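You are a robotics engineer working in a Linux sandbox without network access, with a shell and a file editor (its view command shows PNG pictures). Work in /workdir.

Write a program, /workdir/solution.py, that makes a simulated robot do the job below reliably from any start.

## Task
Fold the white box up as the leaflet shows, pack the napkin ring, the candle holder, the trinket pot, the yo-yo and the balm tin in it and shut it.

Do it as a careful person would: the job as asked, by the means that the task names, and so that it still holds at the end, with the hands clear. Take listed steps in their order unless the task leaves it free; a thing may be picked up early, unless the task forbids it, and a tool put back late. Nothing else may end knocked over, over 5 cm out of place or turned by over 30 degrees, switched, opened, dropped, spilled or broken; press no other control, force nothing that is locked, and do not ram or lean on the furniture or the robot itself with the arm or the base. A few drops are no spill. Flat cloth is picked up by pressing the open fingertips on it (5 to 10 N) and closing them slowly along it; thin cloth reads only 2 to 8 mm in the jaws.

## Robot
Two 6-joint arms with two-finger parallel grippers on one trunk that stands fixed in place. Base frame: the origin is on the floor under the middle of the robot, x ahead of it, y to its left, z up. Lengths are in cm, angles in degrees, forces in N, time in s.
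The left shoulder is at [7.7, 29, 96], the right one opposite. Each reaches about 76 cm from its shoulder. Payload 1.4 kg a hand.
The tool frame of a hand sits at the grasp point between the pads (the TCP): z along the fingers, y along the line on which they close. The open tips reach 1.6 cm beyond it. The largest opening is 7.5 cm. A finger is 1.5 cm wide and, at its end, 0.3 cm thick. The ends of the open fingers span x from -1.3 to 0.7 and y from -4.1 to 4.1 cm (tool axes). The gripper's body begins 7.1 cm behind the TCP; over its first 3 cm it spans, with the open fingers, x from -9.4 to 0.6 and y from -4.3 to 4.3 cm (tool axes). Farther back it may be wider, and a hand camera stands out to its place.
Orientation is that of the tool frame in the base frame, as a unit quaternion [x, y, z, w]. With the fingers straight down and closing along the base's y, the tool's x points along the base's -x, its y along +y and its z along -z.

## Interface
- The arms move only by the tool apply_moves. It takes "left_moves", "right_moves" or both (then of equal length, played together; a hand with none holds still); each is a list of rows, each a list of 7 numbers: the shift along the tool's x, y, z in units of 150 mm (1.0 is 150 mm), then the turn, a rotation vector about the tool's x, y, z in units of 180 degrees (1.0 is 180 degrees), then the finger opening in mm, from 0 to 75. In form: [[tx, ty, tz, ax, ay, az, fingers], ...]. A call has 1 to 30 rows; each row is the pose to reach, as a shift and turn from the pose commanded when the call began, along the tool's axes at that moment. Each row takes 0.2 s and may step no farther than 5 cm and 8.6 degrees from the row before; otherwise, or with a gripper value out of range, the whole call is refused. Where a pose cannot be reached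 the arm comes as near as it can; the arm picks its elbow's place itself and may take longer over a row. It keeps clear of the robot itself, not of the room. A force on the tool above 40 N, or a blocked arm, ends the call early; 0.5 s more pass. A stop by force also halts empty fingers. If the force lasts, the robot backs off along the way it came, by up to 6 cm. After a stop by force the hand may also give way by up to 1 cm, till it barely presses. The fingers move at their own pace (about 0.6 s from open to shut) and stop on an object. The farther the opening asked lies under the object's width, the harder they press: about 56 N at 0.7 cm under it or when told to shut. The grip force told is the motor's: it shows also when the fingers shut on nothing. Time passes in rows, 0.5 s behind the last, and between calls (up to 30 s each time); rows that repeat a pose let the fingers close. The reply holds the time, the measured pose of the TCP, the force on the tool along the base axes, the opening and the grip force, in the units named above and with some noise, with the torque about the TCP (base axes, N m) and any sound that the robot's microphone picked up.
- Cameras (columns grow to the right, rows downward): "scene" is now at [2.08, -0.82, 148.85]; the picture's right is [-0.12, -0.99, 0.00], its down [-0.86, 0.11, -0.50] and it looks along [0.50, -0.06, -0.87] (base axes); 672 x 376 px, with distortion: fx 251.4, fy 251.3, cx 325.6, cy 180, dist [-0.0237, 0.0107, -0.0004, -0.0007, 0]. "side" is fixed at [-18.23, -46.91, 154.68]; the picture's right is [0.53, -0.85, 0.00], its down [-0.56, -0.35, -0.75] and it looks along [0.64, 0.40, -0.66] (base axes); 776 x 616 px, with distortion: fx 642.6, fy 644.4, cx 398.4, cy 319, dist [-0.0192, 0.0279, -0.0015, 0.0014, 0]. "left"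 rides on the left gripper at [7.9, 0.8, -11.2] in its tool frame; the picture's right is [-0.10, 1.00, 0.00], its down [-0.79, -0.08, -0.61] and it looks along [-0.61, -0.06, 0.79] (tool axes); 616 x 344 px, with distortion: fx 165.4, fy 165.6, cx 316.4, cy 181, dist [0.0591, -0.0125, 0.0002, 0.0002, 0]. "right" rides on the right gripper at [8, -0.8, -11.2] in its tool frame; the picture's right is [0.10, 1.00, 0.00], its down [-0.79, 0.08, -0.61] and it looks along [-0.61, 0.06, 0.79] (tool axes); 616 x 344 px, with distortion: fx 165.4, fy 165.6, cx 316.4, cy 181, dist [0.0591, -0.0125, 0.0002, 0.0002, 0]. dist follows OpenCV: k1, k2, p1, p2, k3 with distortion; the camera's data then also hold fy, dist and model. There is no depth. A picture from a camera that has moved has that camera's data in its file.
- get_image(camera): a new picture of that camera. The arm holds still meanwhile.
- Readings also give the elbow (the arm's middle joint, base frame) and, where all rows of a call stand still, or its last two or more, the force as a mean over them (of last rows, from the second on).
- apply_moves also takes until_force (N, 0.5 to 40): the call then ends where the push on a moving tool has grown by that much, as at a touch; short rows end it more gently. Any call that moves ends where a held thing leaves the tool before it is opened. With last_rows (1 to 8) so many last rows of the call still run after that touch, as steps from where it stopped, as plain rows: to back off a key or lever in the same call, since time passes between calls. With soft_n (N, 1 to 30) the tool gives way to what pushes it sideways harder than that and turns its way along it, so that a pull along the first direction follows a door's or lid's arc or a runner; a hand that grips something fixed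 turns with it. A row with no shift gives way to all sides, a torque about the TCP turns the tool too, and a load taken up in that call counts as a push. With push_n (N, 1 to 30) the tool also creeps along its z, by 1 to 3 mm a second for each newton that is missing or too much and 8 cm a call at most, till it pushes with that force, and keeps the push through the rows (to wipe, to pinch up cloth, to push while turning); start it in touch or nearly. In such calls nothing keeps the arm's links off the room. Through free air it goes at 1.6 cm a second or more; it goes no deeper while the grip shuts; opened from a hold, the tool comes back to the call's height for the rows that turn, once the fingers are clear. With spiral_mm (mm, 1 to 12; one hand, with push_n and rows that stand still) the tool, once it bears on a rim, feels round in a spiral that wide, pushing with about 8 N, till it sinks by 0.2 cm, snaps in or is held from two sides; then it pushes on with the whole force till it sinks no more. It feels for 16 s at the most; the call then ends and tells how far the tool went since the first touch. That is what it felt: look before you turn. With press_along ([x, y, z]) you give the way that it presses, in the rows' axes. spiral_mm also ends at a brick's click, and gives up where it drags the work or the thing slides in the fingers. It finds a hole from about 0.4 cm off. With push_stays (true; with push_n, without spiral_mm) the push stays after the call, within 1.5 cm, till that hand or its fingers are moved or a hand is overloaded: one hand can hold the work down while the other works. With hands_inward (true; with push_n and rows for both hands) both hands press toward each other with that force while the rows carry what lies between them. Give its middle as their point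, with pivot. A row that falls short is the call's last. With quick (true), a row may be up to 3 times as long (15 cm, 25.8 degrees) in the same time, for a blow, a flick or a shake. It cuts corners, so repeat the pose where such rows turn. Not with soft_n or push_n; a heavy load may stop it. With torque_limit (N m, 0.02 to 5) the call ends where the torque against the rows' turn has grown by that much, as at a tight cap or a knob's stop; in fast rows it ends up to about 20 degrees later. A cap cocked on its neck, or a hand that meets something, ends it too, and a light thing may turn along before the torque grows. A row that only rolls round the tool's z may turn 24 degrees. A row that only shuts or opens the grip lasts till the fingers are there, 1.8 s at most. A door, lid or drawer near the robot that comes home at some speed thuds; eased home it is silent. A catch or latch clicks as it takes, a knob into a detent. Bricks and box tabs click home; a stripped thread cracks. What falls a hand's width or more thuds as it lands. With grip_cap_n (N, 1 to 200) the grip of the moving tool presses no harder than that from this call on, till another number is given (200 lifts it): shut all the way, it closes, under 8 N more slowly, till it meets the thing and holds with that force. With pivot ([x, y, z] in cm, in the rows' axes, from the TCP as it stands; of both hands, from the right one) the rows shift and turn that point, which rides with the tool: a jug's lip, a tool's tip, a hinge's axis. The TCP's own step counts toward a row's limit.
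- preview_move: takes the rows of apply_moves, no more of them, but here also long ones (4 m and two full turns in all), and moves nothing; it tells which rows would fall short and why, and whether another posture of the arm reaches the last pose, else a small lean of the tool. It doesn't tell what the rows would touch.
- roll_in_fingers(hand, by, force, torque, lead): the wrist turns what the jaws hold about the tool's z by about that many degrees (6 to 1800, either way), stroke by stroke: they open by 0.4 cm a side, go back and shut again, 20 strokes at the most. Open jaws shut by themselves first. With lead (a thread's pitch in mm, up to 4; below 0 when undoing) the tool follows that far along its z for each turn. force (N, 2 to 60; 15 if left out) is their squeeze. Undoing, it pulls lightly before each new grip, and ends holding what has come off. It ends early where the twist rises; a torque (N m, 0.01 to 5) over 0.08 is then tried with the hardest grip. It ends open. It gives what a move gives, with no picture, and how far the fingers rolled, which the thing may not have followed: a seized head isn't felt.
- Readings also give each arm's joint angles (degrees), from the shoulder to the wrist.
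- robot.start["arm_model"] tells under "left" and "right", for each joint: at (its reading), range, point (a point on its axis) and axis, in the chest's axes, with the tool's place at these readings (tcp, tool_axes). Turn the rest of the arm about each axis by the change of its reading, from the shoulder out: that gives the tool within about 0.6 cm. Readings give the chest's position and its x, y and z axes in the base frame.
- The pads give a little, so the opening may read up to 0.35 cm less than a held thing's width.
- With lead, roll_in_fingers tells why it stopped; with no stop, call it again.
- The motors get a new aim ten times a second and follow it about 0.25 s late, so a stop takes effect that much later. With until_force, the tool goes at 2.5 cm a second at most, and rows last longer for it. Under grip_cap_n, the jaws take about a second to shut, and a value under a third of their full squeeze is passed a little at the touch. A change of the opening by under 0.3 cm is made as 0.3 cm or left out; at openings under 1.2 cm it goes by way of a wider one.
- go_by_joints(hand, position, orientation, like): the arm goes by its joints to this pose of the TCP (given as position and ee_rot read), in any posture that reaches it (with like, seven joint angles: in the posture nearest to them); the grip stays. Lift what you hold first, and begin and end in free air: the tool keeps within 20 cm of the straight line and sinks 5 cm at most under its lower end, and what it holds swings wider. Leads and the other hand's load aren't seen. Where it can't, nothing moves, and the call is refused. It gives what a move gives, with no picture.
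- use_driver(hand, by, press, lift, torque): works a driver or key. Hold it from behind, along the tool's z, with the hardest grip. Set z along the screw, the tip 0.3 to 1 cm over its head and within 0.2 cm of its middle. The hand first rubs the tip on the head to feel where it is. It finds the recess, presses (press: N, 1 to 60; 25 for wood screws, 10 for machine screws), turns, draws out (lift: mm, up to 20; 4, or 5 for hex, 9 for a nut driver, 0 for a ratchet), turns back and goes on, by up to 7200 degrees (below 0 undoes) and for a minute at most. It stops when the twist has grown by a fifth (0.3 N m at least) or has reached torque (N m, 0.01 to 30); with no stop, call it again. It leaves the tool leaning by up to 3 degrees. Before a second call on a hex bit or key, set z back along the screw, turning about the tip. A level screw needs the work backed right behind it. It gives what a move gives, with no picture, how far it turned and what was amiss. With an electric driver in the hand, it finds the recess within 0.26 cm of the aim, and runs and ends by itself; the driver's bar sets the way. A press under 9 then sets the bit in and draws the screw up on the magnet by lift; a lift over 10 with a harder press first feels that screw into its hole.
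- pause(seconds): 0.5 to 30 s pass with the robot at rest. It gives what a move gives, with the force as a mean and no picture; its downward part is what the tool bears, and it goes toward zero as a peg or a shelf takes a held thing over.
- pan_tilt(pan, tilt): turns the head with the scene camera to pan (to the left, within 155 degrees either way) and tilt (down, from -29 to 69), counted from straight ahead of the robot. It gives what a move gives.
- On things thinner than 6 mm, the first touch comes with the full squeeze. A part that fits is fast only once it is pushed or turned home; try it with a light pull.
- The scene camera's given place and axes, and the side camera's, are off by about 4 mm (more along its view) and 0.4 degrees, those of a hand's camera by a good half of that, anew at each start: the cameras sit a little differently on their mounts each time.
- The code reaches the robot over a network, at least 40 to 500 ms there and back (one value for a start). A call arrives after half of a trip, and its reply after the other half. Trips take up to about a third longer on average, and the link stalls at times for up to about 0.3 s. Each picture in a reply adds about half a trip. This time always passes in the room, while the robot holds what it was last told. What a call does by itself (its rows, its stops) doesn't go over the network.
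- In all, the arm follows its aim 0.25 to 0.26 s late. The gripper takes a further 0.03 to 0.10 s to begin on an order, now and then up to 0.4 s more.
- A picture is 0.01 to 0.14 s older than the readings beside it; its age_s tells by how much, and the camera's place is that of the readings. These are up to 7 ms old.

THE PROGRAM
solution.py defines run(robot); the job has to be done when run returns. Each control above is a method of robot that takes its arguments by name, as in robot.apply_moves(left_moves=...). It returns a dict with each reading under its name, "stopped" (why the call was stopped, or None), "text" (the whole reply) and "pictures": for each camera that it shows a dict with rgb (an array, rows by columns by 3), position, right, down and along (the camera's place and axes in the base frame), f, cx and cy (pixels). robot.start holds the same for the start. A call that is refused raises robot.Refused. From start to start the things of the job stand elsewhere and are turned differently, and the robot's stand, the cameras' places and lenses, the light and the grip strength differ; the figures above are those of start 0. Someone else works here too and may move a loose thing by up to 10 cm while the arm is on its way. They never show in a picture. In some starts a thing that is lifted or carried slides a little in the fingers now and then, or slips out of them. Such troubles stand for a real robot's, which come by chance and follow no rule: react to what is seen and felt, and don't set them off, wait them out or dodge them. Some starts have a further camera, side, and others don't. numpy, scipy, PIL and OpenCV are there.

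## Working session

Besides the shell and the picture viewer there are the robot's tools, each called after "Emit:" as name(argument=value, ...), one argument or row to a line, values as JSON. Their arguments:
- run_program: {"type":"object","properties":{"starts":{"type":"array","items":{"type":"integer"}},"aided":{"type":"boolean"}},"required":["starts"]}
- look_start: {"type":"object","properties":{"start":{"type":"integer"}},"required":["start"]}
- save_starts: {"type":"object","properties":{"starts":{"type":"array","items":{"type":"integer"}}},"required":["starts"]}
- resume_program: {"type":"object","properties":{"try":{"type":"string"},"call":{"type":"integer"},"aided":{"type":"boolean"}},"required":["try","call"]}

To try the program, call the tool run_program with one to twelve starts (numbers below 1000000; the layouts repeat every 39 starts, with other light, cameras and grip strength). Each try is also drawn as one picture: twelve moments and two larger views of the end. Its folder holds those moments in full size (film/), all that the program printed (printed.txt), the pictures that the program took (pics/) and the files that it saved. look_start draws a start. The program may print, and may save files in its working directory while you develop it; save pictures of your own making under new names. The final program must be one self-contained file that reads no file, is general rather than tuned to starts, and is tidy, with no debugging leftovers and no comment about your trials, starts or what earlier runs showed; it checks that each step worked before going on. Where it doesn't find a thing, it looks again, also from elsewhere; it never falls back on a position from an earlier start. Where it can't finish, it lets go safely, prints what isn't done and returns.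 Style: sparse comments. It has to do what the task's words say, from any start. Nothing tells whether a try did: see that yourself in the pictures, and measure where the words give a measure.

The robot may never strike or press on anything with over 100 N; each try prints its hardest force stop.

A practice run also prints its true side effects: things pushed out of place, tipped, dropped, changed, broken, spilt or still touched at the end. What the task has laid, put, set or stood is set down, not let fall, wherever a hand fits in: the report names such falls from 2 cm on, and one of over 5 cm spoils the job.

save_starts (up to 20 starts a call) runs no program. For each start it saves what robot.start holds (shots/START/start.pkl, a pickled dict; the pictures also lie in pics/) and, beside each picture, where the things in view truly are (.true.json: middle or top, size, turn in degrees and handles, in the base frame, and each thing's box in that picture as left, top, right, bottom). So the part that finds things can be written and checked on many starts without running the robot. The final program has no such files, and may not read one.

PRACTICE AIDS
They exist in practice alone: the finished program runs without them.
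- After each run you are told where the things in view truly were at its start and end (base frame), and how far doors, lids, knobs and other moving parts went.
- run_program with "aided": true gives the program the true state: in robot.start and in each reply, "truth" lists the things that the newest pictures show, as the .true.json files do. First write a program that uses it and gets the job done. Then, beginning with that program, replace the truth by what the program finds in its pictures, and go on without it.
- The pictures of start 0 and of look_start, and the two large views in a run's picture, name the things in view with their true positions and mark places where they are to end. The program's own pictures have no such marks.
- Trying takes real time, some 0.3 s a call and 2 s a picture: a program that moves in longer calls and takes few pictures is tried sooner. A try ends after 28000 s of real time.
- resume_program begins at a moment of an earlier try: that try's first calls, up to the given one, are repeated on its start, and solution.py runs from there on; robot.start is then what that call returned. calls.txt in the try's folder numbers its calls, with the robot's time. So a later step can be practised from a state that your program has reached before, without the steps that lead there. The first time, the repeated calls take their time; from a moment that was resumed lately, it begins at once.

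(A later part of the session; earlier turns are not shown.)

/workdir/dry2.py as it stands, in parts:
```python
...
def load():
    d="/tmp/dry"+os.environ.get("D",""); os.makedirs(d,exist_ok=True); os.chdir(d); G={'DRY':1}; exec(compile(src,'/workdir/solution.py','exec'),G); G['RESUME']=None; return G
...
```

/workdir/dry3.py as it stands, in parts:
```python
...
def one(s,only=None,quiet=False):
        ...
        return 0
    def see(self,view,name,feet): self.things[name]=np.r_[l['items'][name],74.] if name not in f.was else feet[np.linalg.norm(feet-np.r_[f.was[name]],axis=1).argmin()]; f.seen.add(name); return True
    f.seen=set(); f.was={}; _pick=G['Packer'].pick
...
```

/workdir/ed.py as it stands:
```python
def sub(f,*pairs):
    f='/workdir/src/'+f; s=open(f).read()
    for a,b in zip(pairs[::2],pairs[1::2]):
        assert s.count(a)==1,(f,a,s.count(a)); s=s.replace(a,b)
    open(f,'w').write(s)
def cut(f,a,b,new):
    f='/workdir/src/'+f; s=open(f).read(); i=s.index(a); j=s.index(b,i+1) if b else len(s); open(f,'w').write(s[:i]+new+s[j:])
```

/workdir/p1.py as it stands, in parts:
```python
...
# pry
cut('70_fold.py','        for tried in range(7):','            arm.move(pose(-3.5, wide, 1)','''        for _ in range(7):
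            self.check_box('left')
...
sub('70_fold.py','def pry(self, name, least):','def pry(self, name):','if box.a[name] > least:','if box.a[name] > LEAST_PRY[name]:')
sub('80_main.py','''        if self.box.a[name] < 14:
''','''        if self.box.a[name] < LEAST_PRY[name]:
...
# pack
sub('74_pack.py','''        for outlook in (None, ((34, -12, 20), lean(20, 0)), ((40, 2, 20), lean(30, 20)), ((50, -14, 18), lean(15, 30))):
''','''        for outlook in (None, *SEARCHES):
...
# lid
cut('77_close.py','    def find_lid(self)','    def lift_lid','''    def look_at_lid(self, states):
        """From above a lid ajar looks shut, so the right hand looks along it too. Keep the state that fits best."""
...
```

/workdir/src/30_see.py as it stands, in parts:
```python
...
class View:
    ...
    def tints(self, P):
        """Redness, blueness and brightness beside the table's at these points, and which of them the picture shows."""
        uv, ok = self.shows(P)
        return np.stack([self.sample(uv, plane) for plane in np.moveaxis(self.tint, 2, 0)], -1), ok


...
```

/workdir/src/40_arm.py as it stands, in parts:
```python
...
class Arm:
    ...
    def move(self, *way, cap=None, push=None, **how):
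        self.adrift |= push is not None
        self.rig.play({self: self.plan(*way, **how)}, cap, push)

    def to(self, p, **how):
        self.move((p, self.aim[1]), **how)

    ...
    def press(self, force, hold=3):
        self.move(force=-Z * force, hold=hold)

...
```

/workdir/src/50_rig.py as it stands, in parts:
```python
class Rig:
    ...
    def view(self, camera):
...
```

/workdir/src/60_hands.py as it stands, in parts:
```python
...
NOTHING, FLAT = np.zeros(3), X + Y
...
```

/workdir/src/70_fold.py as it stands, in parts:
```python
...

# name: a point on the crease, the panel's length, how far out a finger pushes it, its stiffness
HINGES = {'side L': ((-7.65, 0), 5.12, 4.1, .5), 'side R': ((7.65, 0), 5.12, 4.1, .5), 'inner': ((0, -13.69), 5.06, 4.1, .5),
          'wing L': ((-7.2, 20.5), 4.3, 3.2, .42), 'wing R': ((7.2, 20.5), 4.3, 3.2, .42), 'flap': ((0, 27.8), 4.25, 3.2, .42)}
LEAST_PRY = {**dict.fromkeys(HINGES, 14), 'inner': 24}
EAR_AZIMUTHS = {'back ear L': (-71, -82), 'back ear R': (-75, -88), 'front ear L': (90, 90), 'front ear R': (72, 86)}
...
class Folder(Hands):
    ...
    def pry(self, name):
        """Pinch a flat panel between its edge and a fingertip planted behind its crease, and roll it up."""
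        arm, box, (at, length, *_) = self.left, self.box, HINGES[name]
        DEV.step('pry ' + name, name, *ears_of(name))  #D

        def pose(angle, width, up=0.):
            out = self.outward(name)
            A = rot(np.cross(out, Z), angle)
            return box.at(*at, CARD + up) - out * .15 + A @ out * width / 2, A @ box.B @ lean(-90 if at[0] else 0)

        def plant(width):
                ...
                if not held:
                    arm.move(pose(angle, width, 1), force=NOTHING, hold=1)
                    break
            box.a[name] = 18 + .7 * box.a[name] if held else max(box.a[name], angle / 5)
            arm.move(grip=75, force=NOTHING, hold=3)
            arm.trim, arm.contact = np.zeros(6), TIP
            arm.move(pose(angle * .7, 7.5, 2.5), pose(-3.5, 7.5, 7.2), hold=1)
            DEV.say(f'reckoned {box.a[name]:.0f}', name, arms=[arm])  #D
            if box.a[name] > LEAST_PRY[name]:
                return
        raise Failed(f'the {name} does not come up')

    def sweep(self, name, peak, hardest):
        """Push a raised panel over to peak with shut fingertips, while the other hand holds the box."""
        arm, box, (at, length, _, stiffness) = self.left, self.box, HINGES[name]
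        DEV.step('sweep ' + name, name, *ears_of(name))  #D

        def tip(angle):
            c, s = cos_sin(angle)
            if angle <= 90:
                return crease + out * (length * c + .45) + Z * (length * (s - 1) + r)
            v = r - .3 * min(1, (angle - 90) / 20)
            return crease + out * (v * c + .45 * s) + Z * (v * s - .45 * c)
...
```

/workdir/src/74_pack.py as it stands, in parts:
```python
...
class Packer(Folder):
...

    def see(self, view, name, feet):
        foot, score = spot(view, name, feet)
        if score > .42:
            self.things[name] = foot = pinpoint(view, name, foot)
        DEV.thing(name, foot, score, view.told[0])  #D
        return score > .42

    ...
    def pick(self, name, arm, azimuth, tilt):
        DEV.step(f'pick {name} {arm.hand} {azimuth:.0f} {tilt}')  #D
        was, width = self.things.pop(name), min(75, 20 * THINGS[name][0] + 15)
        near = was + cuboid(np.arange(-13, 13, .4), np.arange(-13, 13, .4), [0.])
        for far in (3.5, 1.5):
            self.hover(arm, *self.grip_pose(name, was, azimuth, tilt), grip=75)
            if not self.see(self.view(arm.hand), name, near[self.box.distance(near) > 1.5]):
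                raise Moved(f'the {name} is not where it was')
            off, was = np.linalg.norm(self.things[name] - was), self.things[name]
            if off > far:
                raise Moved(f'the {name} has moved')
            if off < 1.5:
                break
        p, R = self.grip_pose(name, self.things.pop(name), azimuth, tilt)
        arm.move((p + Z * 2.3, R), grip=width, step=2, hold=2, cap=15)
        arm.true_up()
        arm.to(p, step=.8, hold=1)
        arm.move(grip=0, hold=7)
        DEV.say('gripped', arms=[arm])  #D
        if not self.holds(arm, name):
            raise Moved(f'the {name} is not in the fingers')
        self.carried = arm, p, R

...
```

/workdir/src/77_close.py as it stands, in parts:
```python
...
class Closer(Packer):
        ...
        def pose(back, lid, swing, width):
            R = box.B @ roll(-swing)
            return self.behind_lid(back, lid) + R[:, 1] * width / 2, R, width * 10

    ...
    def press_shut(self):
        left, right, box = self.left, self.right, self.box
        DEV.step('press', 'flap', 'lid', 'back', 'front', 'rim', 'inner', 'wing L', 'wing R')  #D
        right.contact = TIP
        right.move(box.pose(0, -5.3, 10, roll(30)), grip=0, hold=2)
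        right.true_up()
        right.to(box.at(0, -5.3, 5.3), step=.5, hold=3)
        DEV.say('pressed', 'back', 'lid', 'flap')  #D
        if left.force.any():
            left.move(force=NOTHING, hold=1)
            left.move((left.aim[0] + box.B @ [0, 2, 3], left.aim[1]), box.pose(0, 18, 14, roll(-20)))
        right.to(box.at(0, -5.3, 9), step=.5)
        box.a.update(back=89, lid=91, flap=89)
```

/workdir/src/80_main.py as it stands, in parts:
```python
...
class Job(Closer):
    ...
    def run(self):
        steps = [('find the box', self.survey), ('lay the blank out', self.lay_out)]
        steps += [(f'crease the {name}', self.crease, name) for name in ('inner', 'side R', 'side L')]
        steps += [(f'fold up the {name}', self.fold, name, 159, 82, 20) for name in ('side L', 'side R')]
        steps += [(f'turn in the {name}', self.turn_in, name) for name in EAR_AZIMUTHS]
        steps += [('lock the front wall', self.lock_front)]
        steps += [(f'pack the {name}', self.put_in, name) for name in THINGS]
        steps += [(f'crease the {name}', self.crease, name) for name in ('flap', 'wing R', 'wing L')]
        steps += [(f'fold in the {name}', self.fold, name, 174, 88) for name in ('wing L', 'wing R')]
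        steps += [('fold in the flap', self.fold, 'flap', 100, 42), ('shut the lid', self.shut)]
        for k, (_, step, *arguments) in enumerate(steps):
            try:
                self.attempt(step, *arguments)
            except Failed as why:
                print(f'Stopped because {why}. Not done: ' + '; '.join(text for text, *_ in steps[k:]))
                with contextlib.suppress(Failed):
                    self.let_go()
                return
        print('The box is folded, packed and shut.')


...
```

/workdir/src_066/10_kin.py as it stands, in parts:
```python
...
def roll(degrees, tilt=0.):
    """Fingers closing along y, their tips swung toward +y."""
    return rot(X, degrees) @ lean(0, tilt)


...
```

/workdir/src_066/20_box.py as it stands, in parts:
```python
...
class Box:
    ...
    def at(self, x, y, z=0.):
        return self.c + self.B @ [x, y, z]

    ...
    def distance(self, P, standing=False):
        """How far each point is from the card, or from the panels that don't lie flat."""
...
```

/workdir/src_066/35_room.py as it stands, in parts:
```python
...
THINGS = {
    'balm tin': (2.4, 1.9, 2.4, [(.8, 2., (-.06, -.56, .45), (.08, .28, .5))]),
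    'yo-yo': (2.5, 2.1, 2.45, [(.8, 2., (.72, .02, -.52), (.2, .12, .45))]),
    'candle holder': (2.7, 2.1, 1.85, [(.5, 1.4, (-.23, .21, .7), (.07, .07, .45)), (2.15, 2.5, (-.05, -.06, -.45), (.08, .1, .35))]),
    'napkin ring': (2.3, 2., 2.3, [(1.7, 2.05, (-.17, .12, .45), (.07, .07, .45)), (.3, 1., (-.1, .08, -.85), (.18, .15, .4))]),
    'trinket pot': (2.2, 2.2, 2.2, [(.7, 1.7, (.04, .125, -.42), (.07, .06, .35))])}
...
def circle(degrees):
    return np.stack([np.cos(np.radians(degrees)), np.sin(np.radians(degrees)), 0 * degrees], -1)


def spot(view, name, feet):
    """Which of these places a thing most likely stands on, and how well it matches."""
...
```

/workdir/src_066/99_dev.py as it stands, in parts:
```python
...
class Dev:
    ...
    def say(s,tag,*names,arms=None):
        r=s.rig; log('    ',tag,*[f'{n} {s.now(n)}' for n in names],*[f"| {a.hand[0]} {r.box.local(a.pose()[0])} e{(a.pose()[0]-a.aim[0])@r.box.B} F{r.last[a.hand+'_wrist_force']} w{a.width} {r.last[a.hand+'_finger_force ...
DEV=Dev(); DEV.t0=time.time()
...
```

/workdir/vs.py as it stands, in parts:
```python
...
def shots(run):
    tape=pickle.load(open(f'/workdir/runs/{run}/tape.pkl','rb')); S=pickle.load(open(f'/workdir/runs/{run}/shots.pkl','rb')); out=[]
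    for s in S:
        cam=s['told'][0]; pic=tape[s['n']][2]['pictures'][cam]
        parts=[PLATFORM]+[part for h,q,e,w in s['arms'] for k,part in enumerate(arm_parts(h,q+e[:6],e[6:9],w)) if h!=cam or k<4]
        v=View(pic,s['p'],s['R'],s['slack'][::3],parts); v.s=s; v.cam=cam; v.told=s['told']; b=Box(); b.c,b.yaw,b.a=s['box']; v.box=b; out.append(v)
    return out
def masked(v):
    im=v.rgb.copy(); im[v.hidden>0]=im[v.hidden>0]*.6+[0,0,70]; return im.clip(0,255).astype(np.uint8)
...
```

```bash
cd /workdir && python3 - <<'E'
from ed import *
sub('70_fold.py','''# name: a point on the crease, the panel's length, how far out a finger pushes it, its stiffness
HINGES = {'side L': ((-7.65, 0), 5.12, 4.1, .5), 'side R': ((7.65, 0), 5.12, 4.1, .5), 'inner': ((0, -13.69), 5.06, 4.1, .5),
          'wing L': ((-7.2, 20.5), 4.3, 3.2, .42), 'wing R': ((7.2, 20.5), 4.3, 3.2, .42), 'flap': ((0, 27.8), 4.25, 3.2, .42)}
''','''# name: a point on the crease, the panel's length, how far out a finger pushes it, its stiffness, how far behind it one is planted
HINGES = {'side L': ((-7.65, 0), 5.12, 4.1, .5, .4), 'side R': ((7.65, 0), 5.12, 4.1, .5, .15),
          'wing L': ((-7.2, 20.5), 4.3, 3.2, .42, .35), 'wing R': ((7.2, 20.5), 4.3, 3.2, .42, 0),
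          'inner': ((0, -13.69), 5.06, 4.1, .5, .15), 'flap': ((0, 27.8), 4.25, 3.2, .42, .1)}
''','(at, length, *_) = self.left','(at, length, *_, inset) = self.left','- out * .15 + A @','- out * inset + A @',
'(at, length, _, stiffness) = self.left','(at, length, _, stiffness, _) = self.left',
'''            if box.a[name] > LEAST_PRY[name]:
                return
''','''            if box.a[name] > LEAST_PRY[name]:
                return
            # the jaws' width has told how far from the crease the fingertip stood
            inset = np.clip(inset + np.clip(length - .15 - width, -.4, .4) * (not held), -.5, 1.1)
''')
E
grep -B6 -A1 'FAILED' runs/067_start36/log.txt | cut -c1-190; grep -B9 -A3 'FAILED' runs/067_start13/log.txt | cut -c1-190
```

```text
     carry | r [-12.16 -29.86   4.46] e[0.25 0.01 0.06] F[3.2, 3.9, -2.4] w4.36 16.8 
     carry | r [-12.4  -30.77   4.39] e[ 0.16  0.09 -0.01] F[3.4, 2.5, -2.1] w4.36 17.0 
     carry | r [-12.71 -30.95   2.2 ] e[-0.16 -0.09 -0.1 ] F[1.1, -1.0, 2.4] w4.36 16.5 
   #43 down trinket pot [32. -9. 74.] 0.00 err [-0.5 -0.6] in box [-12.5  -30.59   1.  ] tilt 1
== pick balm tin right 148 47 #46 t=68 real=105
   #48 right balm tin [23.24  0.   74.  ] 0.41 err [-0.96  0.2 ] in box [-19.25 -21.08   0.8 ] tilt 0
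  FAILED Moved('the balm tin is not where it was')
   #55 look s 1.00/301 moved 0.01 [39.43 23.48] 9.3 err [-0.07 -0.42] -0.7
--
   #56 scene yo-yo [ 26.16 -20.92  74.  ] 0.84 err [-0.44 -0.42] in box [-20.41 -41.49   1.  ] tilt 0
   #56 scene candle holder [ 41.66 -16.92  74.  ] 0.76 err [-0.04 -0.52] in box [ -4.83 -40.07   0.9 ] tilt 0
   #56 scene napkin ring [21.68 -7.84 74.  ] 0.72 err [-0.42 -0.34] in box [-22.59 -27.9    0.9 ] tilt 0
   #56 scene trinket pot [32.16 -8.84 74.  ] 0.84 err [-0.34 -0.44] in box [-12.5  -30.59   1.  ] tilt 0
== pick napkin ring left -7 -30 #56 t=85 real=129
   #58 left napkin ring [21.48 -8.04 74.  ] 0.27 err [-0.62 -0.54] in box [-22.59 -27.9    0.9 ] tilt 0
  FAILED Moved('the napkin ring is not where it was')
   #65 look s 1.00/301 moved 0.01 [39.43 23.47] 9.3 err [-0.07 -0.43] -0.7
--
   #66 scene yo-yo [ 26.16 -20.92  74.  ] 0.85 err [-0.44 -0.42] in box [-20.41 -41.49   1.  ] tilt 0
   #66 scene candle holder [ 41.66 -16.92  74.  ] 0.78 err [-0.04 -0.52] in box [ -4.83 -40.07   0.9 ] tilt 0
   #66 scene napkin ring [21.68 -7.84 74.  ] 0.68 err [-0.42 -0.34] in box [-22.59 -27.9    0.9 ] tilt 0
   #66 scene trinket pot [32.16 -8.84 74.  ] 0.86 err [-0.34 -0.44] in box [-12.5  -30.59   1.  ] tilt 0
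== pick napkin ring left -7 -30 #66 t=101 real=150
   #68 left napkin ring [21.48 -8.44 74.  ] 0.18 err [-0.62 -0.94] in box [-22.59 -27.9    0.9 ] tilt 0
  FAILED Moved('the napkin ring is not where it was')
   #75 look s 1.00/301 moved 0.01 [39.43 23.47] 9.3 err [-0.07 -0.43] -0.7
--
   #76 scene yo-yo [ 26.16 -20.92  74.  ] 0.83 err [-0.44 -0.42] in box [-20.41 -41.49   1.  ] tilt 0
   #76 scene candle holder [ 41.58 -16.92  74.  ] 0.79 err [-0.12 -0.52] in box [ -4.83 -40.07   0.9 ] tilt 0
   #76 scene napkin ring [21.76 -7.84 74.  ] 0.71 err [-0.34 -0.34] in box [-22.59 -27.9    0.9 ] tilt 0
   #76 scene trinket pot [32.16 -8.9  74.  ] 0.88 err [-0.34 -0.5 ] in box [-12.5  -30.59   1.  ] tilt 0
== pick balm tin right 148 47 #76 t=117 real=169
   #78 right balm tin [23.24  0.   74.  ] 0.40 err [-0.96  0.2 ] in box [-19.25 -21.08   0.8 ] tilt 0
  FAILED Moved('the balm tin is not where it was')
   #85 look s 1.00/301 moved 0.01 [39.42 23.48] 9.3 err [-0.08 -0.42] -0.7
--
   #86 scene yo-yo [ 26.16 -20.92  74.  ] 0.84 err [-0.44 -0.42] in box [-20.41 -41.49   1.  ] tilt 0
   #86 scene candle holder [ 41.66 -16.92  74.  ] 0.76 err [-0.04 -0.52] in box [ -4.83 -40.07   0.9 ] tilt 0
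   #86 scene napkin ring [21.68 -7.84 74.  ] 0.69 err [-0.42 -0.34] in box [-22.59 -27.9    0.9 ] tilt 0
   #86 scene trinket pot [32.08 -8.92 74.  ] 0.87 err [-0.42 -0.52] in box [-12.5  -30.59   1.  ] tilt 0
== pick napkin ring left -7 -30 #86 t=137 real=194
   #88 left napkin ring [21.48 -8.04 74.  ] 0.31 err [-0.62 -0.54] in box [-22.59 -27.9    0.9 ] tilt 0
  FAILED Moved('the napkin ring is not where it was')
   #95 look s 1.00/301 moved 0.01 [39.43 23.47] 9.3 err [-0.07 -0.43] -0.7
   #206 look l 0.99/147 moved 0.52 [38.81 17.56] 1.3 err [-0.99  0.26] 0.3
     shut side R 0.3 | l [10.33  0.09 -0.16] e[ 0.2   0.09 -0.3 ] F[-0.9, -0.6, 19.6] w5.02 13.8 
     15 side R 18.9 | l [9.91 0.03 0.61] e[-0.02  0.03 -0.33] F[1.2, 0.1, 20.7] w4.96 10.4 
     30 side R 34.0 | l [9.74 0.16 1.36] e[ 0.06  0.16 -0.19] F[-3.4, 0.2, 20.3] w4.61 11.6 
     44 side R 48.3 | l [9.18 0.15 1.85] e[-0.12  0.15 -0.2 ] F[-3.5, 0.0, 21.9] w4.61 11.8 
     reckoned 18 side R 19.5 | l [11.47  0.01  7.32] e[0.23 0.01 0.05] F[-8.3, 2.9, -0.5] w7.51 0.1 
== pry side L #215 t=377 real=509
   #218 look l 0.99/134 moved 0.20 [38.78 17.53] 1.9 err [-1.12  0.23] 0.9
  !! stopped in row 2 (left hand): the force on the tool passed its limit at 40 N (the readings are from after the stop); the commanded pose is now the measured one
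  FAILED Blocked('stopped in row 2 (left hand): the force on the tool passed its limit at 40 N (the readings are from after the stop); the commanded pose is now the measured one')
   #231 look s 1.00/301 moved 0.59 [39.12 17.93] 1.7 err [-1.08  0.43] 0.7
== pry side L #231 t=407 real=537
   #233 look l 0.99/135 moved 0.20 [39.05 17.75] 1.7 err [-1.15  0.25] 0.7
```

```bash
cd /workdir && ls runs/067_start36/pics | sed -n 1,30p | tr '\n' ' '; cat vs.py | head -30; sed -n 1,80p src/30_see.py
```

```text
000_left.json 000_left.png 000_right.json 000_right.png 000_scene.json 000_scene.png 000_side.json 000_side.png 005_scene.json 005_scene.png 007_left.json 007_left.png 008_scene.json 008_scene.png 010_left.json 010_left.png 011_scene.json 011_scene.png 013_left.json 013_left.png 014_scene.json 014_scene.png 016_left.json 016_left.png 017_scene.json 017_scene.png 022_right.json 022_right.png 023_scene.json 023_scene.png # dev: load src modules, rebuild views from a run
import glob,pickle,sys
for f in sorted(glob.glob('/workdir/src/[0-7]*.py')): exec(compile(open(f).read(),f,'exec'))
import tr
from mont import *
np.set_printoptions(precision=2,suppress=True,linewidth=170)
def log(*a): print(*a)
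def shots(run):
    tape=pickle.load(open(f'/workdir/runs/{run}/tape.pkl','rb')); S=pickle.load(open(f'/workdir/runs/{run}/shots.pkl','rb')); out=[]
    for s in S:
        cam=s['told'][0]; pic=tape[s['n']][2]['pictures'][cam]
        parts=[PLATFORM]+[part for h,q,e,w in s['arms'] for k,part in enumerate(arm_parts(h,q+e[:6],e[6:9],w)) if h!=cam or k<4]
        v=View(pic,s['p'],s['R'],s['slack'][::3],parts); v.s=s; v.cam=cam; v.told=s['told']; b=Box(); b.c,b.yaw,b.a=s['box']; v.box=b; out.append(v)
    return out
def masked(v):
    im=v.rgb.copy(); im[v.hidden>0]=im[v.hidden>0]*.6+[0,0,70]; return im.clip(0,255).astype(np.uint8)
def draw(v,box,k=2,crop=None):
    im=cv2.resize(masked(v),None,fx=k,fy=k,interpolation=cv2.INTER_CUBIC)
    _,P,uv,n,_=edges_in_view(v,box.frames()); off,h=nearest_steps(v,uv,n,2)
    for p,o,g in zip(uv,off,h): cv2.circle(im,tuple(np.rint((p+.5)*k-.5).astype(int)),1,(0,255,0) if abs(o)<1.2 and g>.07 else (255,0,0),-1)
    if crop:
        c=v.project(box.at(0,6))[0]*k; x,y=int(np.clip(c[0]-crop[0]/2,0,max(0,im.shape[1]-crop[0]))),int(np.clip(c[1]-crop[1]/2,0,max(0,im.shape[0]-crop[1]))); im=im[y:y+crop[1],x:x+crop[0]]
    return im
def startview(s,cam='scene'):
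    S=tr.start(s); pic=S['pictures'].get(cam)
    if pic is None: return None
    q={h:ik(h,np.array(S[h+'_position']),Rot.from_quat(S[h+'_ee_rot']).as_matrix()) for h in SIDE}
    u,_,w=np.linalg.svd(np.array([pic[k] for k in ('right','down','along')]).T)
    return View(pic,np.array(pic['position']),u@w,(.3,.3),[PLATFORM]+[p for h in q for k,p in enumerate(arm_parts(h,q[h],0,7.5)) if h!=cam or k<4])
IT={'napkin ring':(2.3,2.0),'candle holder':(2.7,2.1),'trinket pot':(2.2,2.2),'yo-yo':(2.5,2.2),'balm tin':(2.4,1.9)}
# ---------------------------------------------------------------- seeing

def cuboid(*spans):
    return np.stack(np.meshgrid(*spans), -1).reshape(-1, 3)


def tube(a, b, r):
    d = unit(np.subtract(b, a))
    u = unit(np.cross(d, [.3, .5, .8]))
    turn = np.linspace(0, 2 * np.pi, 10, endpoint=False)[:, None]
    ring = r * (u * np.cos(turn) + np.cross(d, u) * np.sin(turn))
    return np.concatenate([ring + p for p in np.linspace(a, b, 6)])


FINGER = np.array([[x, y, 1.6 - h] for h in (0, .7, 1.4, 2.2, 3.2, 4.4, 5.7, 7.1, 8.7)
                   for x in np.linspace(.75, max(-9.2, -.7 - 1.2 * h), 2 + int(h)) for y in (0, min(2.8, .35 + .345 * h))])
PLATFORM = cuboid(np.linspace(-10, 15.3, 6), np.linspace(-42, 42, 12), (83.5, 89))


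def arm_parts(hand, q, shift, width):
    """Convex lumps that together cover an arm."""
    p, R, joints, axes = chain(hand, q)
    side = SIDE[hand]
    finger = FINGER + Y * width / 2
    tool = [finger, finger * [1, -1, 1], cuboid(np.linspace(-9.4, .8, 6), (-4.6, 0, 4.6), (-10.5, -7.1)),
            tube((-4.4, 0, -10), (-4.4, 0, -21), 3.6),
            cuboid((6.6, 10.2), (.8 * side - 1.8, .8 * side + 1.8), (-13.8, -10.2)),
            tube((-1, 0, -15), (8, .8 * side, -12.5), 1)]
    elbow = joints[2]
    bend = elbow + rot(Z, -side * q[0]) @ rot(Y, q[1] + q[2] - 90) @ [2, 0, 6]
    links = [tube(joints[1] - Z * 6, elbow, 3.8), tube(elbow * 1.4 - bend * .4, bend * 1.4 - elbow * .4, 4.8),
             tube(bend, joints[3], 3.6), tube(joints[3], joints[4], 3.6), tube(joints[4], joints[4] + side * axes[4] * 9, 3.3)]
    return [part @ R.T + p + shift for part in tool] + [part + shift for part in links]


class View:
    """A picture, its camera's pose and what the robot itself hides in it."""

    def __init__(self, picture, p, R, slack, parts=()):
        self.rgb = picture['rgb'].astype(np.float32)
        self.p, self.R, self.slack = p, R, np.repeat(slack, 3)
        self.f = np.array([picture['f'], picture.get('fy', picture['f'])])
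        self.centre = np.array([picture['cx'], picture['cy']])
        self.dist = np.array(picture.get('dist', np.zeros(5)), float)
        red, green, blue = np.moveaxis(cv2.blur(self.rgb, (5, 5)), 2, 0) + 1
        brown = (red > 1.35 * blue) & (red > 1.12 * green) & (red < 1.8 * green) & (red > 50)
        self.wood = np.median(self.rgb[brown], 0) if brown.sum() > 500 else np.array([130., 90, 62])
        # zero on wood, lit or shaded, and about one on lit card
        pale = self.rgb[..., 2] / self.wood[2] - self.rgb[..., 0] / self.wood[0]
        self.pale = cv2.GaussianBlur(pale, (0, 0), .7) / 1.4
        red, green, blue = np.moveaxis(np.log((self.rgb + 4) / (self.wood + 4)), 2, 0)
        self.tint = cv2.GaussianBlur(np.dstack([red - green, blue - green, green]).astype(np.float32), (0, 0), .6)
        self.hidden = np.zeros(pale.shape, np.uint8)
        for part in parts:
            uv, ok = self.project(part)
            if ok.sum() > 2:
                cv2.fillConvexPoly(self.hidden, cv2.convexHull(uv[ok].astype(np.int32)), 1)
        self.hidden = cv2.dilate(self.hidden, np.ones((7, 7), np.uint8))
        self.hidden[:2] = self.hidden[-2:] = self.hidden[:, :2] = self.hidden[:, -2:] = 1

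    def project(self, P):
        Q = (P - self.p) @ self.R
        xy = Q[..., :2] / np.maximum(Q[..., 2:], 1e-3)
        r = np.sum(xy ** 2, -1, keepdims=True)
        ok = (Q[..., 2] > 1) & (r[..., 0] < 12)
        k1, k2, p1, p2, k3 = self.dist
        r = np.minimum(r, 4.5)
        t = np.array([p2, p1])
        bent = xy * (1 + k1 * r + k2 * r ** 2 + k3 * r ** 3 + 2 * (xy @ t)[..., None]) + t * r
        return np.clip(bent * self.f + self.centre, -2000, 2000), ok

    def shows(self, P):
        uv, ok = self.project(P)
        h, w = self.hidden.shape
        i = np.clip(np.rint(uv), 0, [w - 1, h - 1]).astype(int)
        return uv, ok & (self.hidden[i[..., 1], i[..., 0]] == 0)

    def sample(self, uv, image=None):
        image = self.pale if image is None else image
        return map_coordinates(image, [uv[..., 1], uv[..., 0]], order=1, mode='nearest')
```

```bash
cd /workdir && sed -n 80,100p src/30_see.py; cat mont.py; python3 - <<'E'
from vs import *
V=shots('067_start36')
ims=[]
for v in V:
    if v.s['n'] in (48,58,68,88):
        name='balm tin' if v.s['n']==48 else 'napkin ring'
        c=np.array([23.9,0,74.]) if v.s['n']==48 else np.array([21.6,-7.9,74])
        print(v.s['n'],v.wood)
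        for low,high,tint,spread in THINGS[name][3]:
            ring=(np.linspace(low,high,3)[:,None,None]*circle(np.arange(0,360,30.))).reshape(-1,3)
            t,ok=v.tints(c+Z*THINGS[name][1]+ring); print(np.median(t,0),t.std(0),tint,ok.mean())
        ims.append(masked(v))
cv2.imwrite('v/a.png',np.vstack([np.hstack(ims[:2]),np.hstack(ims[2:4])])[...,::-1])
E
```

```text
        return map_coordinates(image, [uv[..., 1], uv[..., 0]], order=1, mode='nearest')

    def nudge(self, step):
        self.p = self.p + step[:3]
        self.R = turned(step[3:]) @ self.R

    def tints(self, P):
        """Redness, blueness and brightness beside the table's at these points, and which of them the picture shows."""
        uv, ok = self.shows(P)
        return np.stack([self.sample(uv, plane) for plane in np.moveaxis(self.tint, 2, 0)], -1), ok


def likeness(tints, tint, spread):
    return np.exp(-np.sum(((tints - tint) / spread) ** 2, -1) / 2)


def build_outline():
    """Points along all panel edges: panel, place, direction, and whether it is a crease."""
    rows, walls = [], np.zeros((len(PANELS), 10, 3))
    for k, (name, (parent, at, axis, poly)) in enumerate(PANELS.items()):
        poly = np.array(poly)
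import sys,glob
from PIL import Image, ImageDraw
def mont(ims,cols,out='v/a.png',k=1,labels=None):
    ims=[Image.open(i) if isinstance(i,str) else (i if isinstance(i,Image.Image) else Image.fromarray(i)) for i in ims]
    ims=[i.resize((int(i.width*k),int(i.height*k)),Image.LANCZOS) for i in ims]
    w=max(i.width for i in ims);h=max(i.height for i in ims)
    W=Image.new('RGB',(w*cols,h*((len(ims)+cols-1)//cols)))
    for j,i in enumerate(ims):
        W.paste(i,(w*(j%cols),h*(j//cols)))
        if labels: ImageDraw.Draw(W).text((w*(j%cols)+3,h*(j//cols)+2),str(labels[j]),fill=(255,255,0))
    W.save(out)
48 [87. 67. 47.]
[-0.04 -0.89  0.33] [0.04 0.35 0.22] (-0.06, -0.56, 0.45) 1.0
58 [115.  88.  64.]
[-0.14  0.11  0.01] [0.01 0.01 0.14] (-0.17, 0.12, 0.45) 1.0
[ 0.07 -0.08 -1.26] [0.03 0.07 0.25] (-0.1, 0.08, -0.85) 1.0
68 [109.  83.  61.]
[-0.15  0.1   0.01] [0.01 0.02 0.14] (-0.17, 0.12, 0.45) 1.0
[ 0.1  -0.11 -1.44] [0.05 0.06 0.27] (-0.1, 0.08, -0.85) 1.0
88 [107.  82.  60.]
[-0.14  0.1   0.01] [0.01 0.02 0.15] (-0.17, 0.12, 0.45) 1.0
[ 0.06 -0.06 -1.19] [0.04 0.06 0.31] (-0.1, 0.08, -0.85) 1.0
```

View /workdir/v/a.png

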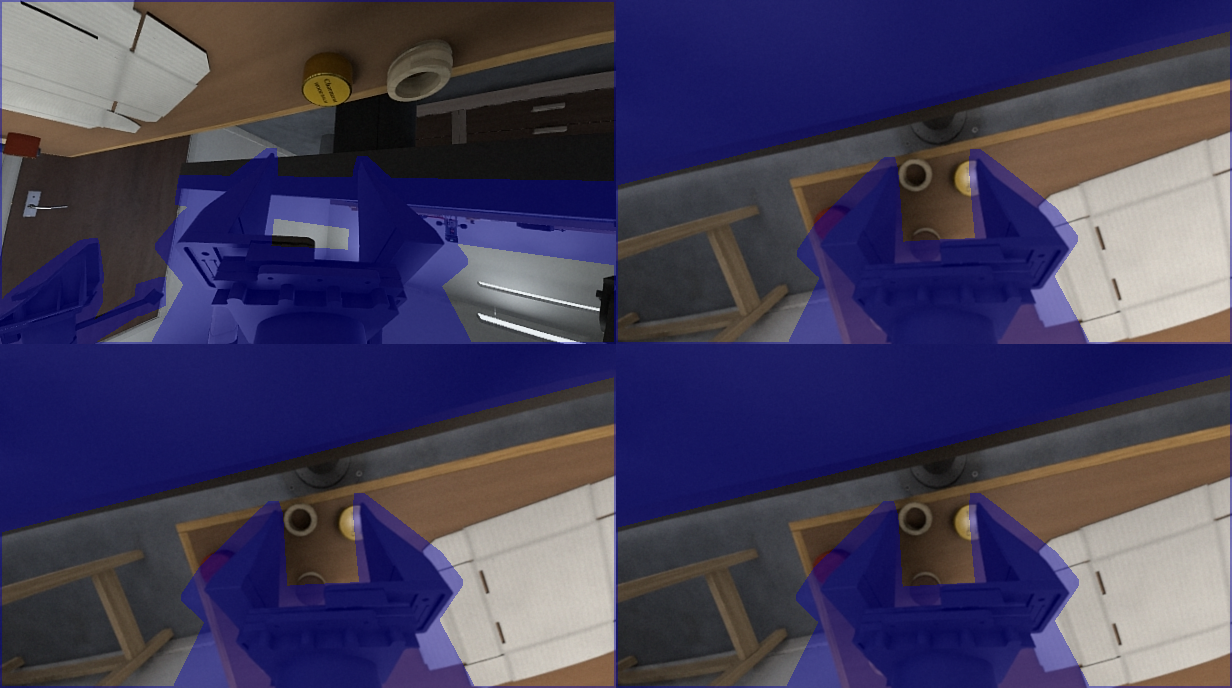

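```bash
cd /workdir && python3 - <<'E'
from ed import *
sub('74_pack.py','''    def see(self, view, name, feet):
        foot, score = spot(view, name, feet)
        if score > .42:''','''    def see(self, view, name, feet, least=.42):
        foot, score = spot(view, name, feet)
        if score > least:''','return score > .42','return score > least',
'''            if not self.see(self.view(arm.hand), name, near[self.box.distance(near) > 1.5]):
''','''            view = self.view(arm.hand)
            # in the hand's shadow it matches poorly, which will do if it is just where it was
            if not (self.see(view, name, near[self.box.distance(near) > 1.5])
                    or self.see(view, name, near[np.linalg.norm(near - was, axis=1) < 1.3], .14)):
''')
sub('80_main.py',"[('find the box', self.survey), ('lay the blank out', self.lay_out)]","[('find the box', self.survey), ('make room', self.clear_things), ('lay the blank out', self.lay_out)]")
E
sed -i 's/def see(self,view,name,feet):/def see(self,view,name,feet,*_):/' dry3.py
for n in 'side L' 'side R' 'inner' 'wing L' 'wing R' 'flap'; do echo -n "$n: "; cat runs/06[67]_start*/log.txt | grep -E "^     (shut|15|30|44) $n " | grep -v est | sed -E 's/.*F\[[^,]*,[^,]*, *([^]]*)\].*/\1/' | sort -n | awk '{a[NR]=$1} END{print NR, a[int(NR*.25)],a[int(NR*.5)],a[int(NR*.75)],a[int(NR*.95)],a[NR]}'; done; sed -n 219,226p runs/067_start13/calls.txt; W=200 ./sec.sh 067_start13 '== pry side L #231' '== steady' | head -20;  W=170 ./sec.sh 067_start13 '== survey' '== pry inner' | grep -E '^==|after|stroke' | head -70
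```

```text
side L: 126 13.3 16.3 19.3 22.9 24.7
side R: 96 18.4 19.6 20.9 24.3 27.8
inner: 112 19.5 21.0 22.2 23.3 24.4
wing L: 182 9.7 13.5 16.3 20.1 23.2
wing R: 108 16.9 18.3 19.9 22.3 26.8
flap: 84 15.8 17.2 18.4 20.1 21.7
219 383.4 s apply_moves
220 384.8 s apply_moves
221 386.2 s apply_moves
222 387.4 s apply_moves
223 393.5 s apply_moves
224 395.6 s apply_moves
225 396.8 s apply_moves
226 398.6 s apply_moves
== pry side L #231 t=407 real=537
   #233 look l 0.99/135 moved 0.20 [39.05 17.75] 1.7 err [-1.15  0.25] 0.7
     shut side L 0.1 | l [-10.69   0.18  -0.01] e[-0.56  0.18 -0.15] F[-0.9, -3.1, 21.4] w4.76 14.6 
     15 side L 18.9 | l [-10.41   0.19   0.85] e[-0.61  0.19 -0.07] F[-1.5, -2.1, 17.7] w4.73 12.4 
     30 side L 33.7 | l [-10.05   0.19   1.5 ] e[-0.49  0.19  0.01] F[-1.0, -1.6, 16.2] w4.67 9.0 
     44 side L 47.8 | l [-9.55  0.18  1.99] e[-0.34  0.18  0.04] F[-1.1, -0.7, 14.2] w4.67 9.3 
     reckoned 18 side L 18.3 | l [-11.38   0.01   7.24] e[-0.13  0.01 -0.03] F[2.7, -3.3, -0.7] w7.45 0.1 
== survey #0 t=0 real=0
== learn left #4 t=6 real=12
== learn right #18 t=30 real=47
== pick candle holder right 18 32 #34 t=57 real=92
== shift candle holder to [ 57. -13.] #39 t=72 real=108
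== pick yo-yo right 42 22 #46 t=84 real=126
== shift yo-yo to [42.5 -7.5] #51 t=94 real=140
== pick napkin ring right 33 40 #58 t=107 real=159
== shift napkin ring to [51.5 -7. ] #63 t=118 real=171
== drag 39.0 18.0 #70 t=131 real=190
     stroke [ 1.09 -6.91] | l [-1.05 -1.57  0.  ] e[-0.35  0.21 -0.3 ] F[-2.5, 4.8, 11.1] w0.0 39.6 
     after | l [-0.1   4.56 -0.  ] e[-0.    0.25 -0.3 ] F[4.6, -0.4, 14.1] w0.0 40.1 
     stroke [ 1.44 -6.85] | l [-0.79 -2.29  0.04] e[-0.58  0.45 -0.26] F[-3.3, 4.6, 11.6] w0.0 39.9 
     after | l [-0.12  4.1   0.01] e[ 0.01  0.3  -0.29] F[3.0, -1.5, 15.7] w0.0 39.8 
     stroke [ 1.57 -4.33] | l [ 0.01 -0.25  0.08] e[-0.57  0.51 -0.22] F[-5.2, 4.7, 10.9] w0.0 39.6 
     stroke [ 1.57 -4.33] | l [ 0.18 -0.72  0.09] e[-0.98  0.56 -0.21] F[-4.6, 4.6, 10.9] w0.0 39.7 
     after | l [-0.1   3.75  0.01] e[-0.03  0.28 -0.29] F[2.0, -0.3, 15.7] w0.0 39.9 
== steady right 6.5 -12.2 #92 t=164 real=248
     stroke [5.15 1.68] | l [ 4.21 18.05 -0.02] e[-1.35  0.18 -0.32] F[-8.6, -2.5, 10.9] w0.0 39.7 
     after | l [ 0.97 17.37 -0.08] e[-0.19 -0.04 -0.38] F[3.3, -1.2, 17.6] w0.0 40.2 
     stroke [2.62 0.61] | l [ 3.06 17.66  0.01] e[-0.88 -0.08 -0.29] F[-3.3, -1.5, 8.9] w0.0 39.8 
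     stroke [2.62 0.61] | l [ 3.41 17.74 -0.04] e[-1.4  -0.07 -0.34] F[-8.6, -2.9, 11.7] w0.0 39.7 
     stroke [2.62 0.61] | l [ 3.72 17.72 -0.03] e[-1.62 -0.09 -0.33] F[-10.5, -1.9, 12.0] w0.0 39.3 
     after | l [ 1.62 17.38 -0.13] e[-0.2  -0.08 -0.43] F[3.7, -0.4, 17.9] w0.0 40.2 
     stroke [0.86 0.15] | l [ 1.77 17.4   0.02] e[-1.01 -0.13 -0.28] F[-7.1, -1.4, 8.7] w0.0 40.2 
     stroke [0.86 0.15] | l [ 1.83 17.45 -0.02] e[-1.96 -0.21 -0.32] F[-9.6, -1.6, 10.8] w0.0 39.5 
     stroke [0.86 0.15] | l [ 2.7  17.59 -0.04] e[-2.04 -0.15 -0.34] F[-9.6, -1.9, 10.4] w0.0 39.9 
     after | l [ 1.71 17.39 -0.15] e[-0.18 -0.06 -0.45] F[-1.5, -1.3, 15.8] w0.0 40.0 
     stroke [-3.59 -0.19] | l [-2.85  5.3  -0.03] e[ 1.17 -0.05 -0.33] F[6.8, 0.4, 12.5] w0.0 39.8 
     stroke [-3.59 -0.19] | l [-4.76  5.37  0.11] e[ 0.43 -0.04 -0.19] F[6.9, 0.0, 11.4] w0.0 39.9 
     after | l [-0.11  5.47  0.13] e[ 0.17  0.17 -0.17] F[0.8, -0.1, 7.4] w0.0 39.7 
     stroke [ 0.88 -0.16] | l [0.34 5.53 0.09] e[-0.72  0.31 -0.21] F[-3.2, 0.6, 8.0] w0.0 39.9 
     stroke [ 0.88 -0.16] | l [0.38 5.38 0.05] e[-1.4   0.46 -0.25] F[-7.1, 1.5, 12.2] w0.0 39.8 
     stroke [ 0.88 -0.16] | l [0.92 5.31 0.06] e[-1.55  0.54 -0.24] F[-8.5, 2.3, 11.5] w0.0 39.6 
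     after | l [ 0.02  5.52 -0.04] e[-0.16  0.14 -0.34] F[3.4, -2.0, 18.8] w0.0 39.6 
== learn right #148 t=243 real=364
== learn left #162 t=272 real=395
```

```bash
cd /workdir && python3 - <<'E'
import pickle,numpy as np
np.set_printoptions(precision=2,suppress=True,linewidth=170)
T=pickle.load(open('runs/067_start13/tape.pkl','rb'))
for n in list(range(215,224))+list(range(232,239)):
    name,kw,r=T[n]
    if name=='apply_moves':
        m=kw.get('left_moves'); print(n,len(m) if m else 0,np.array(m[-1][:3])*15 if m else '',r['left_position'],r['left_wrist_force'],r['left_width'],r['left_joint angles'],(r['stopped'] or '')[:30])
    else: print(n,name)
E
```

```text
215 8 [ 0.2   5.8  -1.11] [51.32, 16.65, 83.08] [-8.3, 2.9, -0.5] 7.51 [21.2, 55.4, 0.0, 57.1, 67.6, 89.5, -69.5] 
216 1 [-0.03  0.06 -0.51] [51.22, 16.61, 83.53] [-0.5, 0.6, 0.3] 7.51 [21.3, 55.4, 0.0, 56.1, 69.0, 89.4, -69.6] 
217 10 [ -1.28 -21.75   0.4 ] [29.13, 15.79, 83.39] [2.0, -3.4, -0.7] 6.35 [40.4, 10.5, 0.0, 128.6, 35.6, 92.7, -50.6] 
218 get_image
219 6 [ 0.   -0.84  6.65] [29.09, 15.63, 76.86] [-0.5, -0.1, 1.7] 6.35 [40.8, 21.7, 0.0, 133.3, 19.8, 92.9, -49.8] 
220 3 [-0.02 -0.06  1.02] [29.12, 15.62, 75.9] [-0.4, 1.3, 8.2] 6.32 [40.8, 23.8, 0.0, 133.4, 17.9, 93.0, -49.8] 
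221 3 [-0.17 -1.98  0.73] [28.72, 15.75, 75.61] [3.1, -1.8, 27.1] 6.29 [40.7, 24.3, 0.0, 133.6, 18.0, 92.3, -49.7] 
222 9 [ 0.08  0.46 -0.13] [28.97, 15.64, 75.82] [2.6, -2.2, 11.0] 5.71 [40.7, 24.1, 0.0, 133.1, 18.5, 92.5, -49.7] stopped in row 2 (left hand): 
223 2 [-0.  0. -0.] [28.9, 15.72, 75.84] [-1.6, -1.3, 10.1] 4.41 [40.7, 24.0, 0.0, 133.2, 18.5, 92.6, -49.4] 
232 18 [ 10.49 -29.71  14.16] [29.52, 16.02, 83.44] [-2.6, 2.8, 0.5] 6.21 [39.8, 10.6, 0.0, 128.3, 35.5, 93.1, -50.8] 
233 get_image
234 6 [ 0.08 -1.11  6.58] [29.41, 15.87, 76.8] [0.8, 0.9, 2.1] 6.21 [40.2, 22.0, 0.0, 133.1, 19.7, 93.1, -50.3] 
235 3 [ 0.01 -0.06  0.98] [29.33, 15.96, 75.92] [-1.2, 1.1, 6.7] 6.21 [40.1, 23.8, 0.0, 133.4, 17.9, 93.2, -50.3] 
236 3 [-0.19 -2.    0.74] [28.92, 16.03, 75.64] [3.1, -2.0, 26.1] 6.15 [40.1, 24.2, 0.0, 133.7, 17.9, 92.5, -50.2] 
237 9 [ 0.08  0.45 -0.13] [29.4, 16.05, 75.69] [-0.9, -3.1, 21.4] 4.76 [39.5, 24.8, 0.0, 132.5, 18.8, 92.4, -50.9] 
238 9 [-0.19  2.41 -0.38] [30.22, 16.31, 76.16] [-1.5, -2.1, 17.7] 4.73 [32.5, 34.9, 0.0, 114.3, 42.0, 82.1, -59.0] 
```

```bash
cd /workdir && python3 - <<'E'
from ed import *
sub('77_close.py','''        right.to(box.at(0, -5.3, 9), step=.5)
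''','''        # towing the box by its front wall works the tabs up a little
        right.move(*(box.pose(0, y, z, roll(30)) for y, z in ((-5.3, 6.5), (-7.35, 6.5), (-7.35, 5.3))), step=.5)
        right.press(16)
        DEV.say('rim', 'front', 'rim', 'inner', arms=[right])  #D
        right.to(box.at(0, -7.35, 9), step=.5, force=NOTHING)
''')
E
cat > x5.py <<'E'
_ct=Job.clear_things
def _ct2(s):
    s.nct=getattr(s,'nct',0)+1
    if s.nct>1: _ct(s)
Job.clear_things=_ct2
STOP='tow'
E
./build.sh x5.py 067_start8 292
```

```text
(no output)
```

Emit:
resume_program(
  try="067_start8",
  call=292,
  aided=true,
)

```text
start 8: the program ran to its end; ended at 989 s after 452 calls; force stops 0; side effects: gift box is still touched; picture: runs/068_start8/film.png
truly, at the start (base frame, cm): white box middle [50.2, 13.8, 74.1], turned 1.0 degrees; napkin ring middle [50.6, -25.4, 75.0], turned 22.0 degrees; white box inside top [50.2, 14.0, 74.3], turned 1.0 degrees; candle holder middle [55.2, -18.0, 75.0], turned -1.0 degrees; trinket pot middle [39.5, -21.0, 75.1], turned 137.0 degrees; yo-yo middle [33.3, -9.4, 75.1], turned 78.0 degrees; balm tin middle [48.1, -14.7, 74.9], turned 97.0 degrees; white box left side middle [40.0, 13.6, 74.1], turned to -0.0 degrees (shut 90.0, open 0.0); white box left front ear middle [40.2, 3.1, 74.1], turned to -0.0 degrees (shut 90.0, open 0.0); white box left back ear middle [39.8, 24.0, 74.1], turned to 0.0 degrees (shut 90.0, open 0.0); white box front wall middle [50.4, 3.3, 74.1], turned to -0.0 degrees (shut 90.0, open 0.0); white box wall top middle [50.5, 0.4, 74.1], turned to -0.0 degrees (shut 90.0, open 0.0); white box inner wall middle [50.5, -2.4, 74.1], turned to -0.0 degrees (shut 90.0, open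 0.0); white box back wall middle [50.0, 24.3, 74.1], turned to -0.0 degrees (shut 90.0, open 0.0); white box left lid wing middle [40.7, 34.4, 74.1], turned to 0.0 degrees (shut 90.0, open 0.0); white box lid middle [49.8, 34.2, 74.1], turned to 0.0 degrees (shut 90.0, open 0.0)
truly, at the end (base frame, cm): white box middle [36.0, 17.9, 74.1], turned -4.0 degrees; napkin ring middle [50.6, -25.4, 75.0], turned 22.0 degrees; white box inside top [36.0, 18.1, 74.3], turned -4.0 degrees; candle holder middle [55.2, -18.0, 75.0], turned -1.0 degrees; trinket pot middle [39.5, -21.0, 75.1], turned 137.0 degrees; yo-yo middle [33.3, -9.4, 75.1], turned 78.0 degrees; balm tin middle [48.1, -14.7, 74.9], turned 97.0 degrees; white box right front ear middle [40.1, 9.9, 76.7], turned to 88.1 degrees (shut 90.0, open 0.0); white box front wall middle [35.3, 8.3, 76.0], turned to 46.3 degrees (shut 90.0, open 0.0); white box left front ear middle [30.5, 10.6, 76.9], turned to 86.0 degrees (shut 90.0, open 0.0); white box right side middle [43.6, 17.3, 76.7], turned to 89.9 degrees (shut 90.0, open 0.0); white box left side middle [28.2, 18.5, 76.7], turned to 86.5 degrees (shut 90.0, open 0.0); white box left back ear middle [31.6, 26.0, 76.9], turned to 86.8 degrees (shut 90.0, open 0.0); white box right back ear middle [41.4, 25.2, 76.7], turned to 87.9 degrees (shut 90.0, open 0.0); white box inner wall middle [35.2, 7.4, 80.5], turned to 73.6 degrees (shut 90.0, open 0.0); white box wall top middle [35.1, 6.3, 78.1], turned to 1.5 degrees (shut 90.0, open 0.0)
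truly, parts that move: white box left side turns from 90 (shut) to 0 (open) degrees: -0 at the start, -0 to 160.3 on the way, 86.5 at the end; white box left front ear turns from 90 (shut) to 0 (open) degrees: -0 at the start, -75.6 to 163.6 on the way, 86 at the end; white box left back ear turns from 90 (shut) to 0 (open) degrees: 0 at the start, -75.5 to 165.5 on the way, 86.8 at the end; white box front wall turns from 90 (shut) to 0 (open) degrees: -0 at the start, -0.6 to 85.3 on the way, 46.3 at the end; white box wall top turns from 90 (shut) to 0 (open) degrees: -0 at the start, -0.6 to 11.3 on the way, 1.5 at the end; white box inner wall turns from 90 (shut) to 0 (open) degrees: -0 at the start, -0 to 128.1 on the way, 73.6 at the end; white box back wall turns from 90 (shut) to 0 (open) degrees: -0 at the start, -0.1 to 0.3 on the way, -0 at the end; white box left lid wing turns from 90 (shut) to 0 (open) degrees: 0 at the start, 0 to 0.5 on the way, 0.5 at the end
CRASH
```

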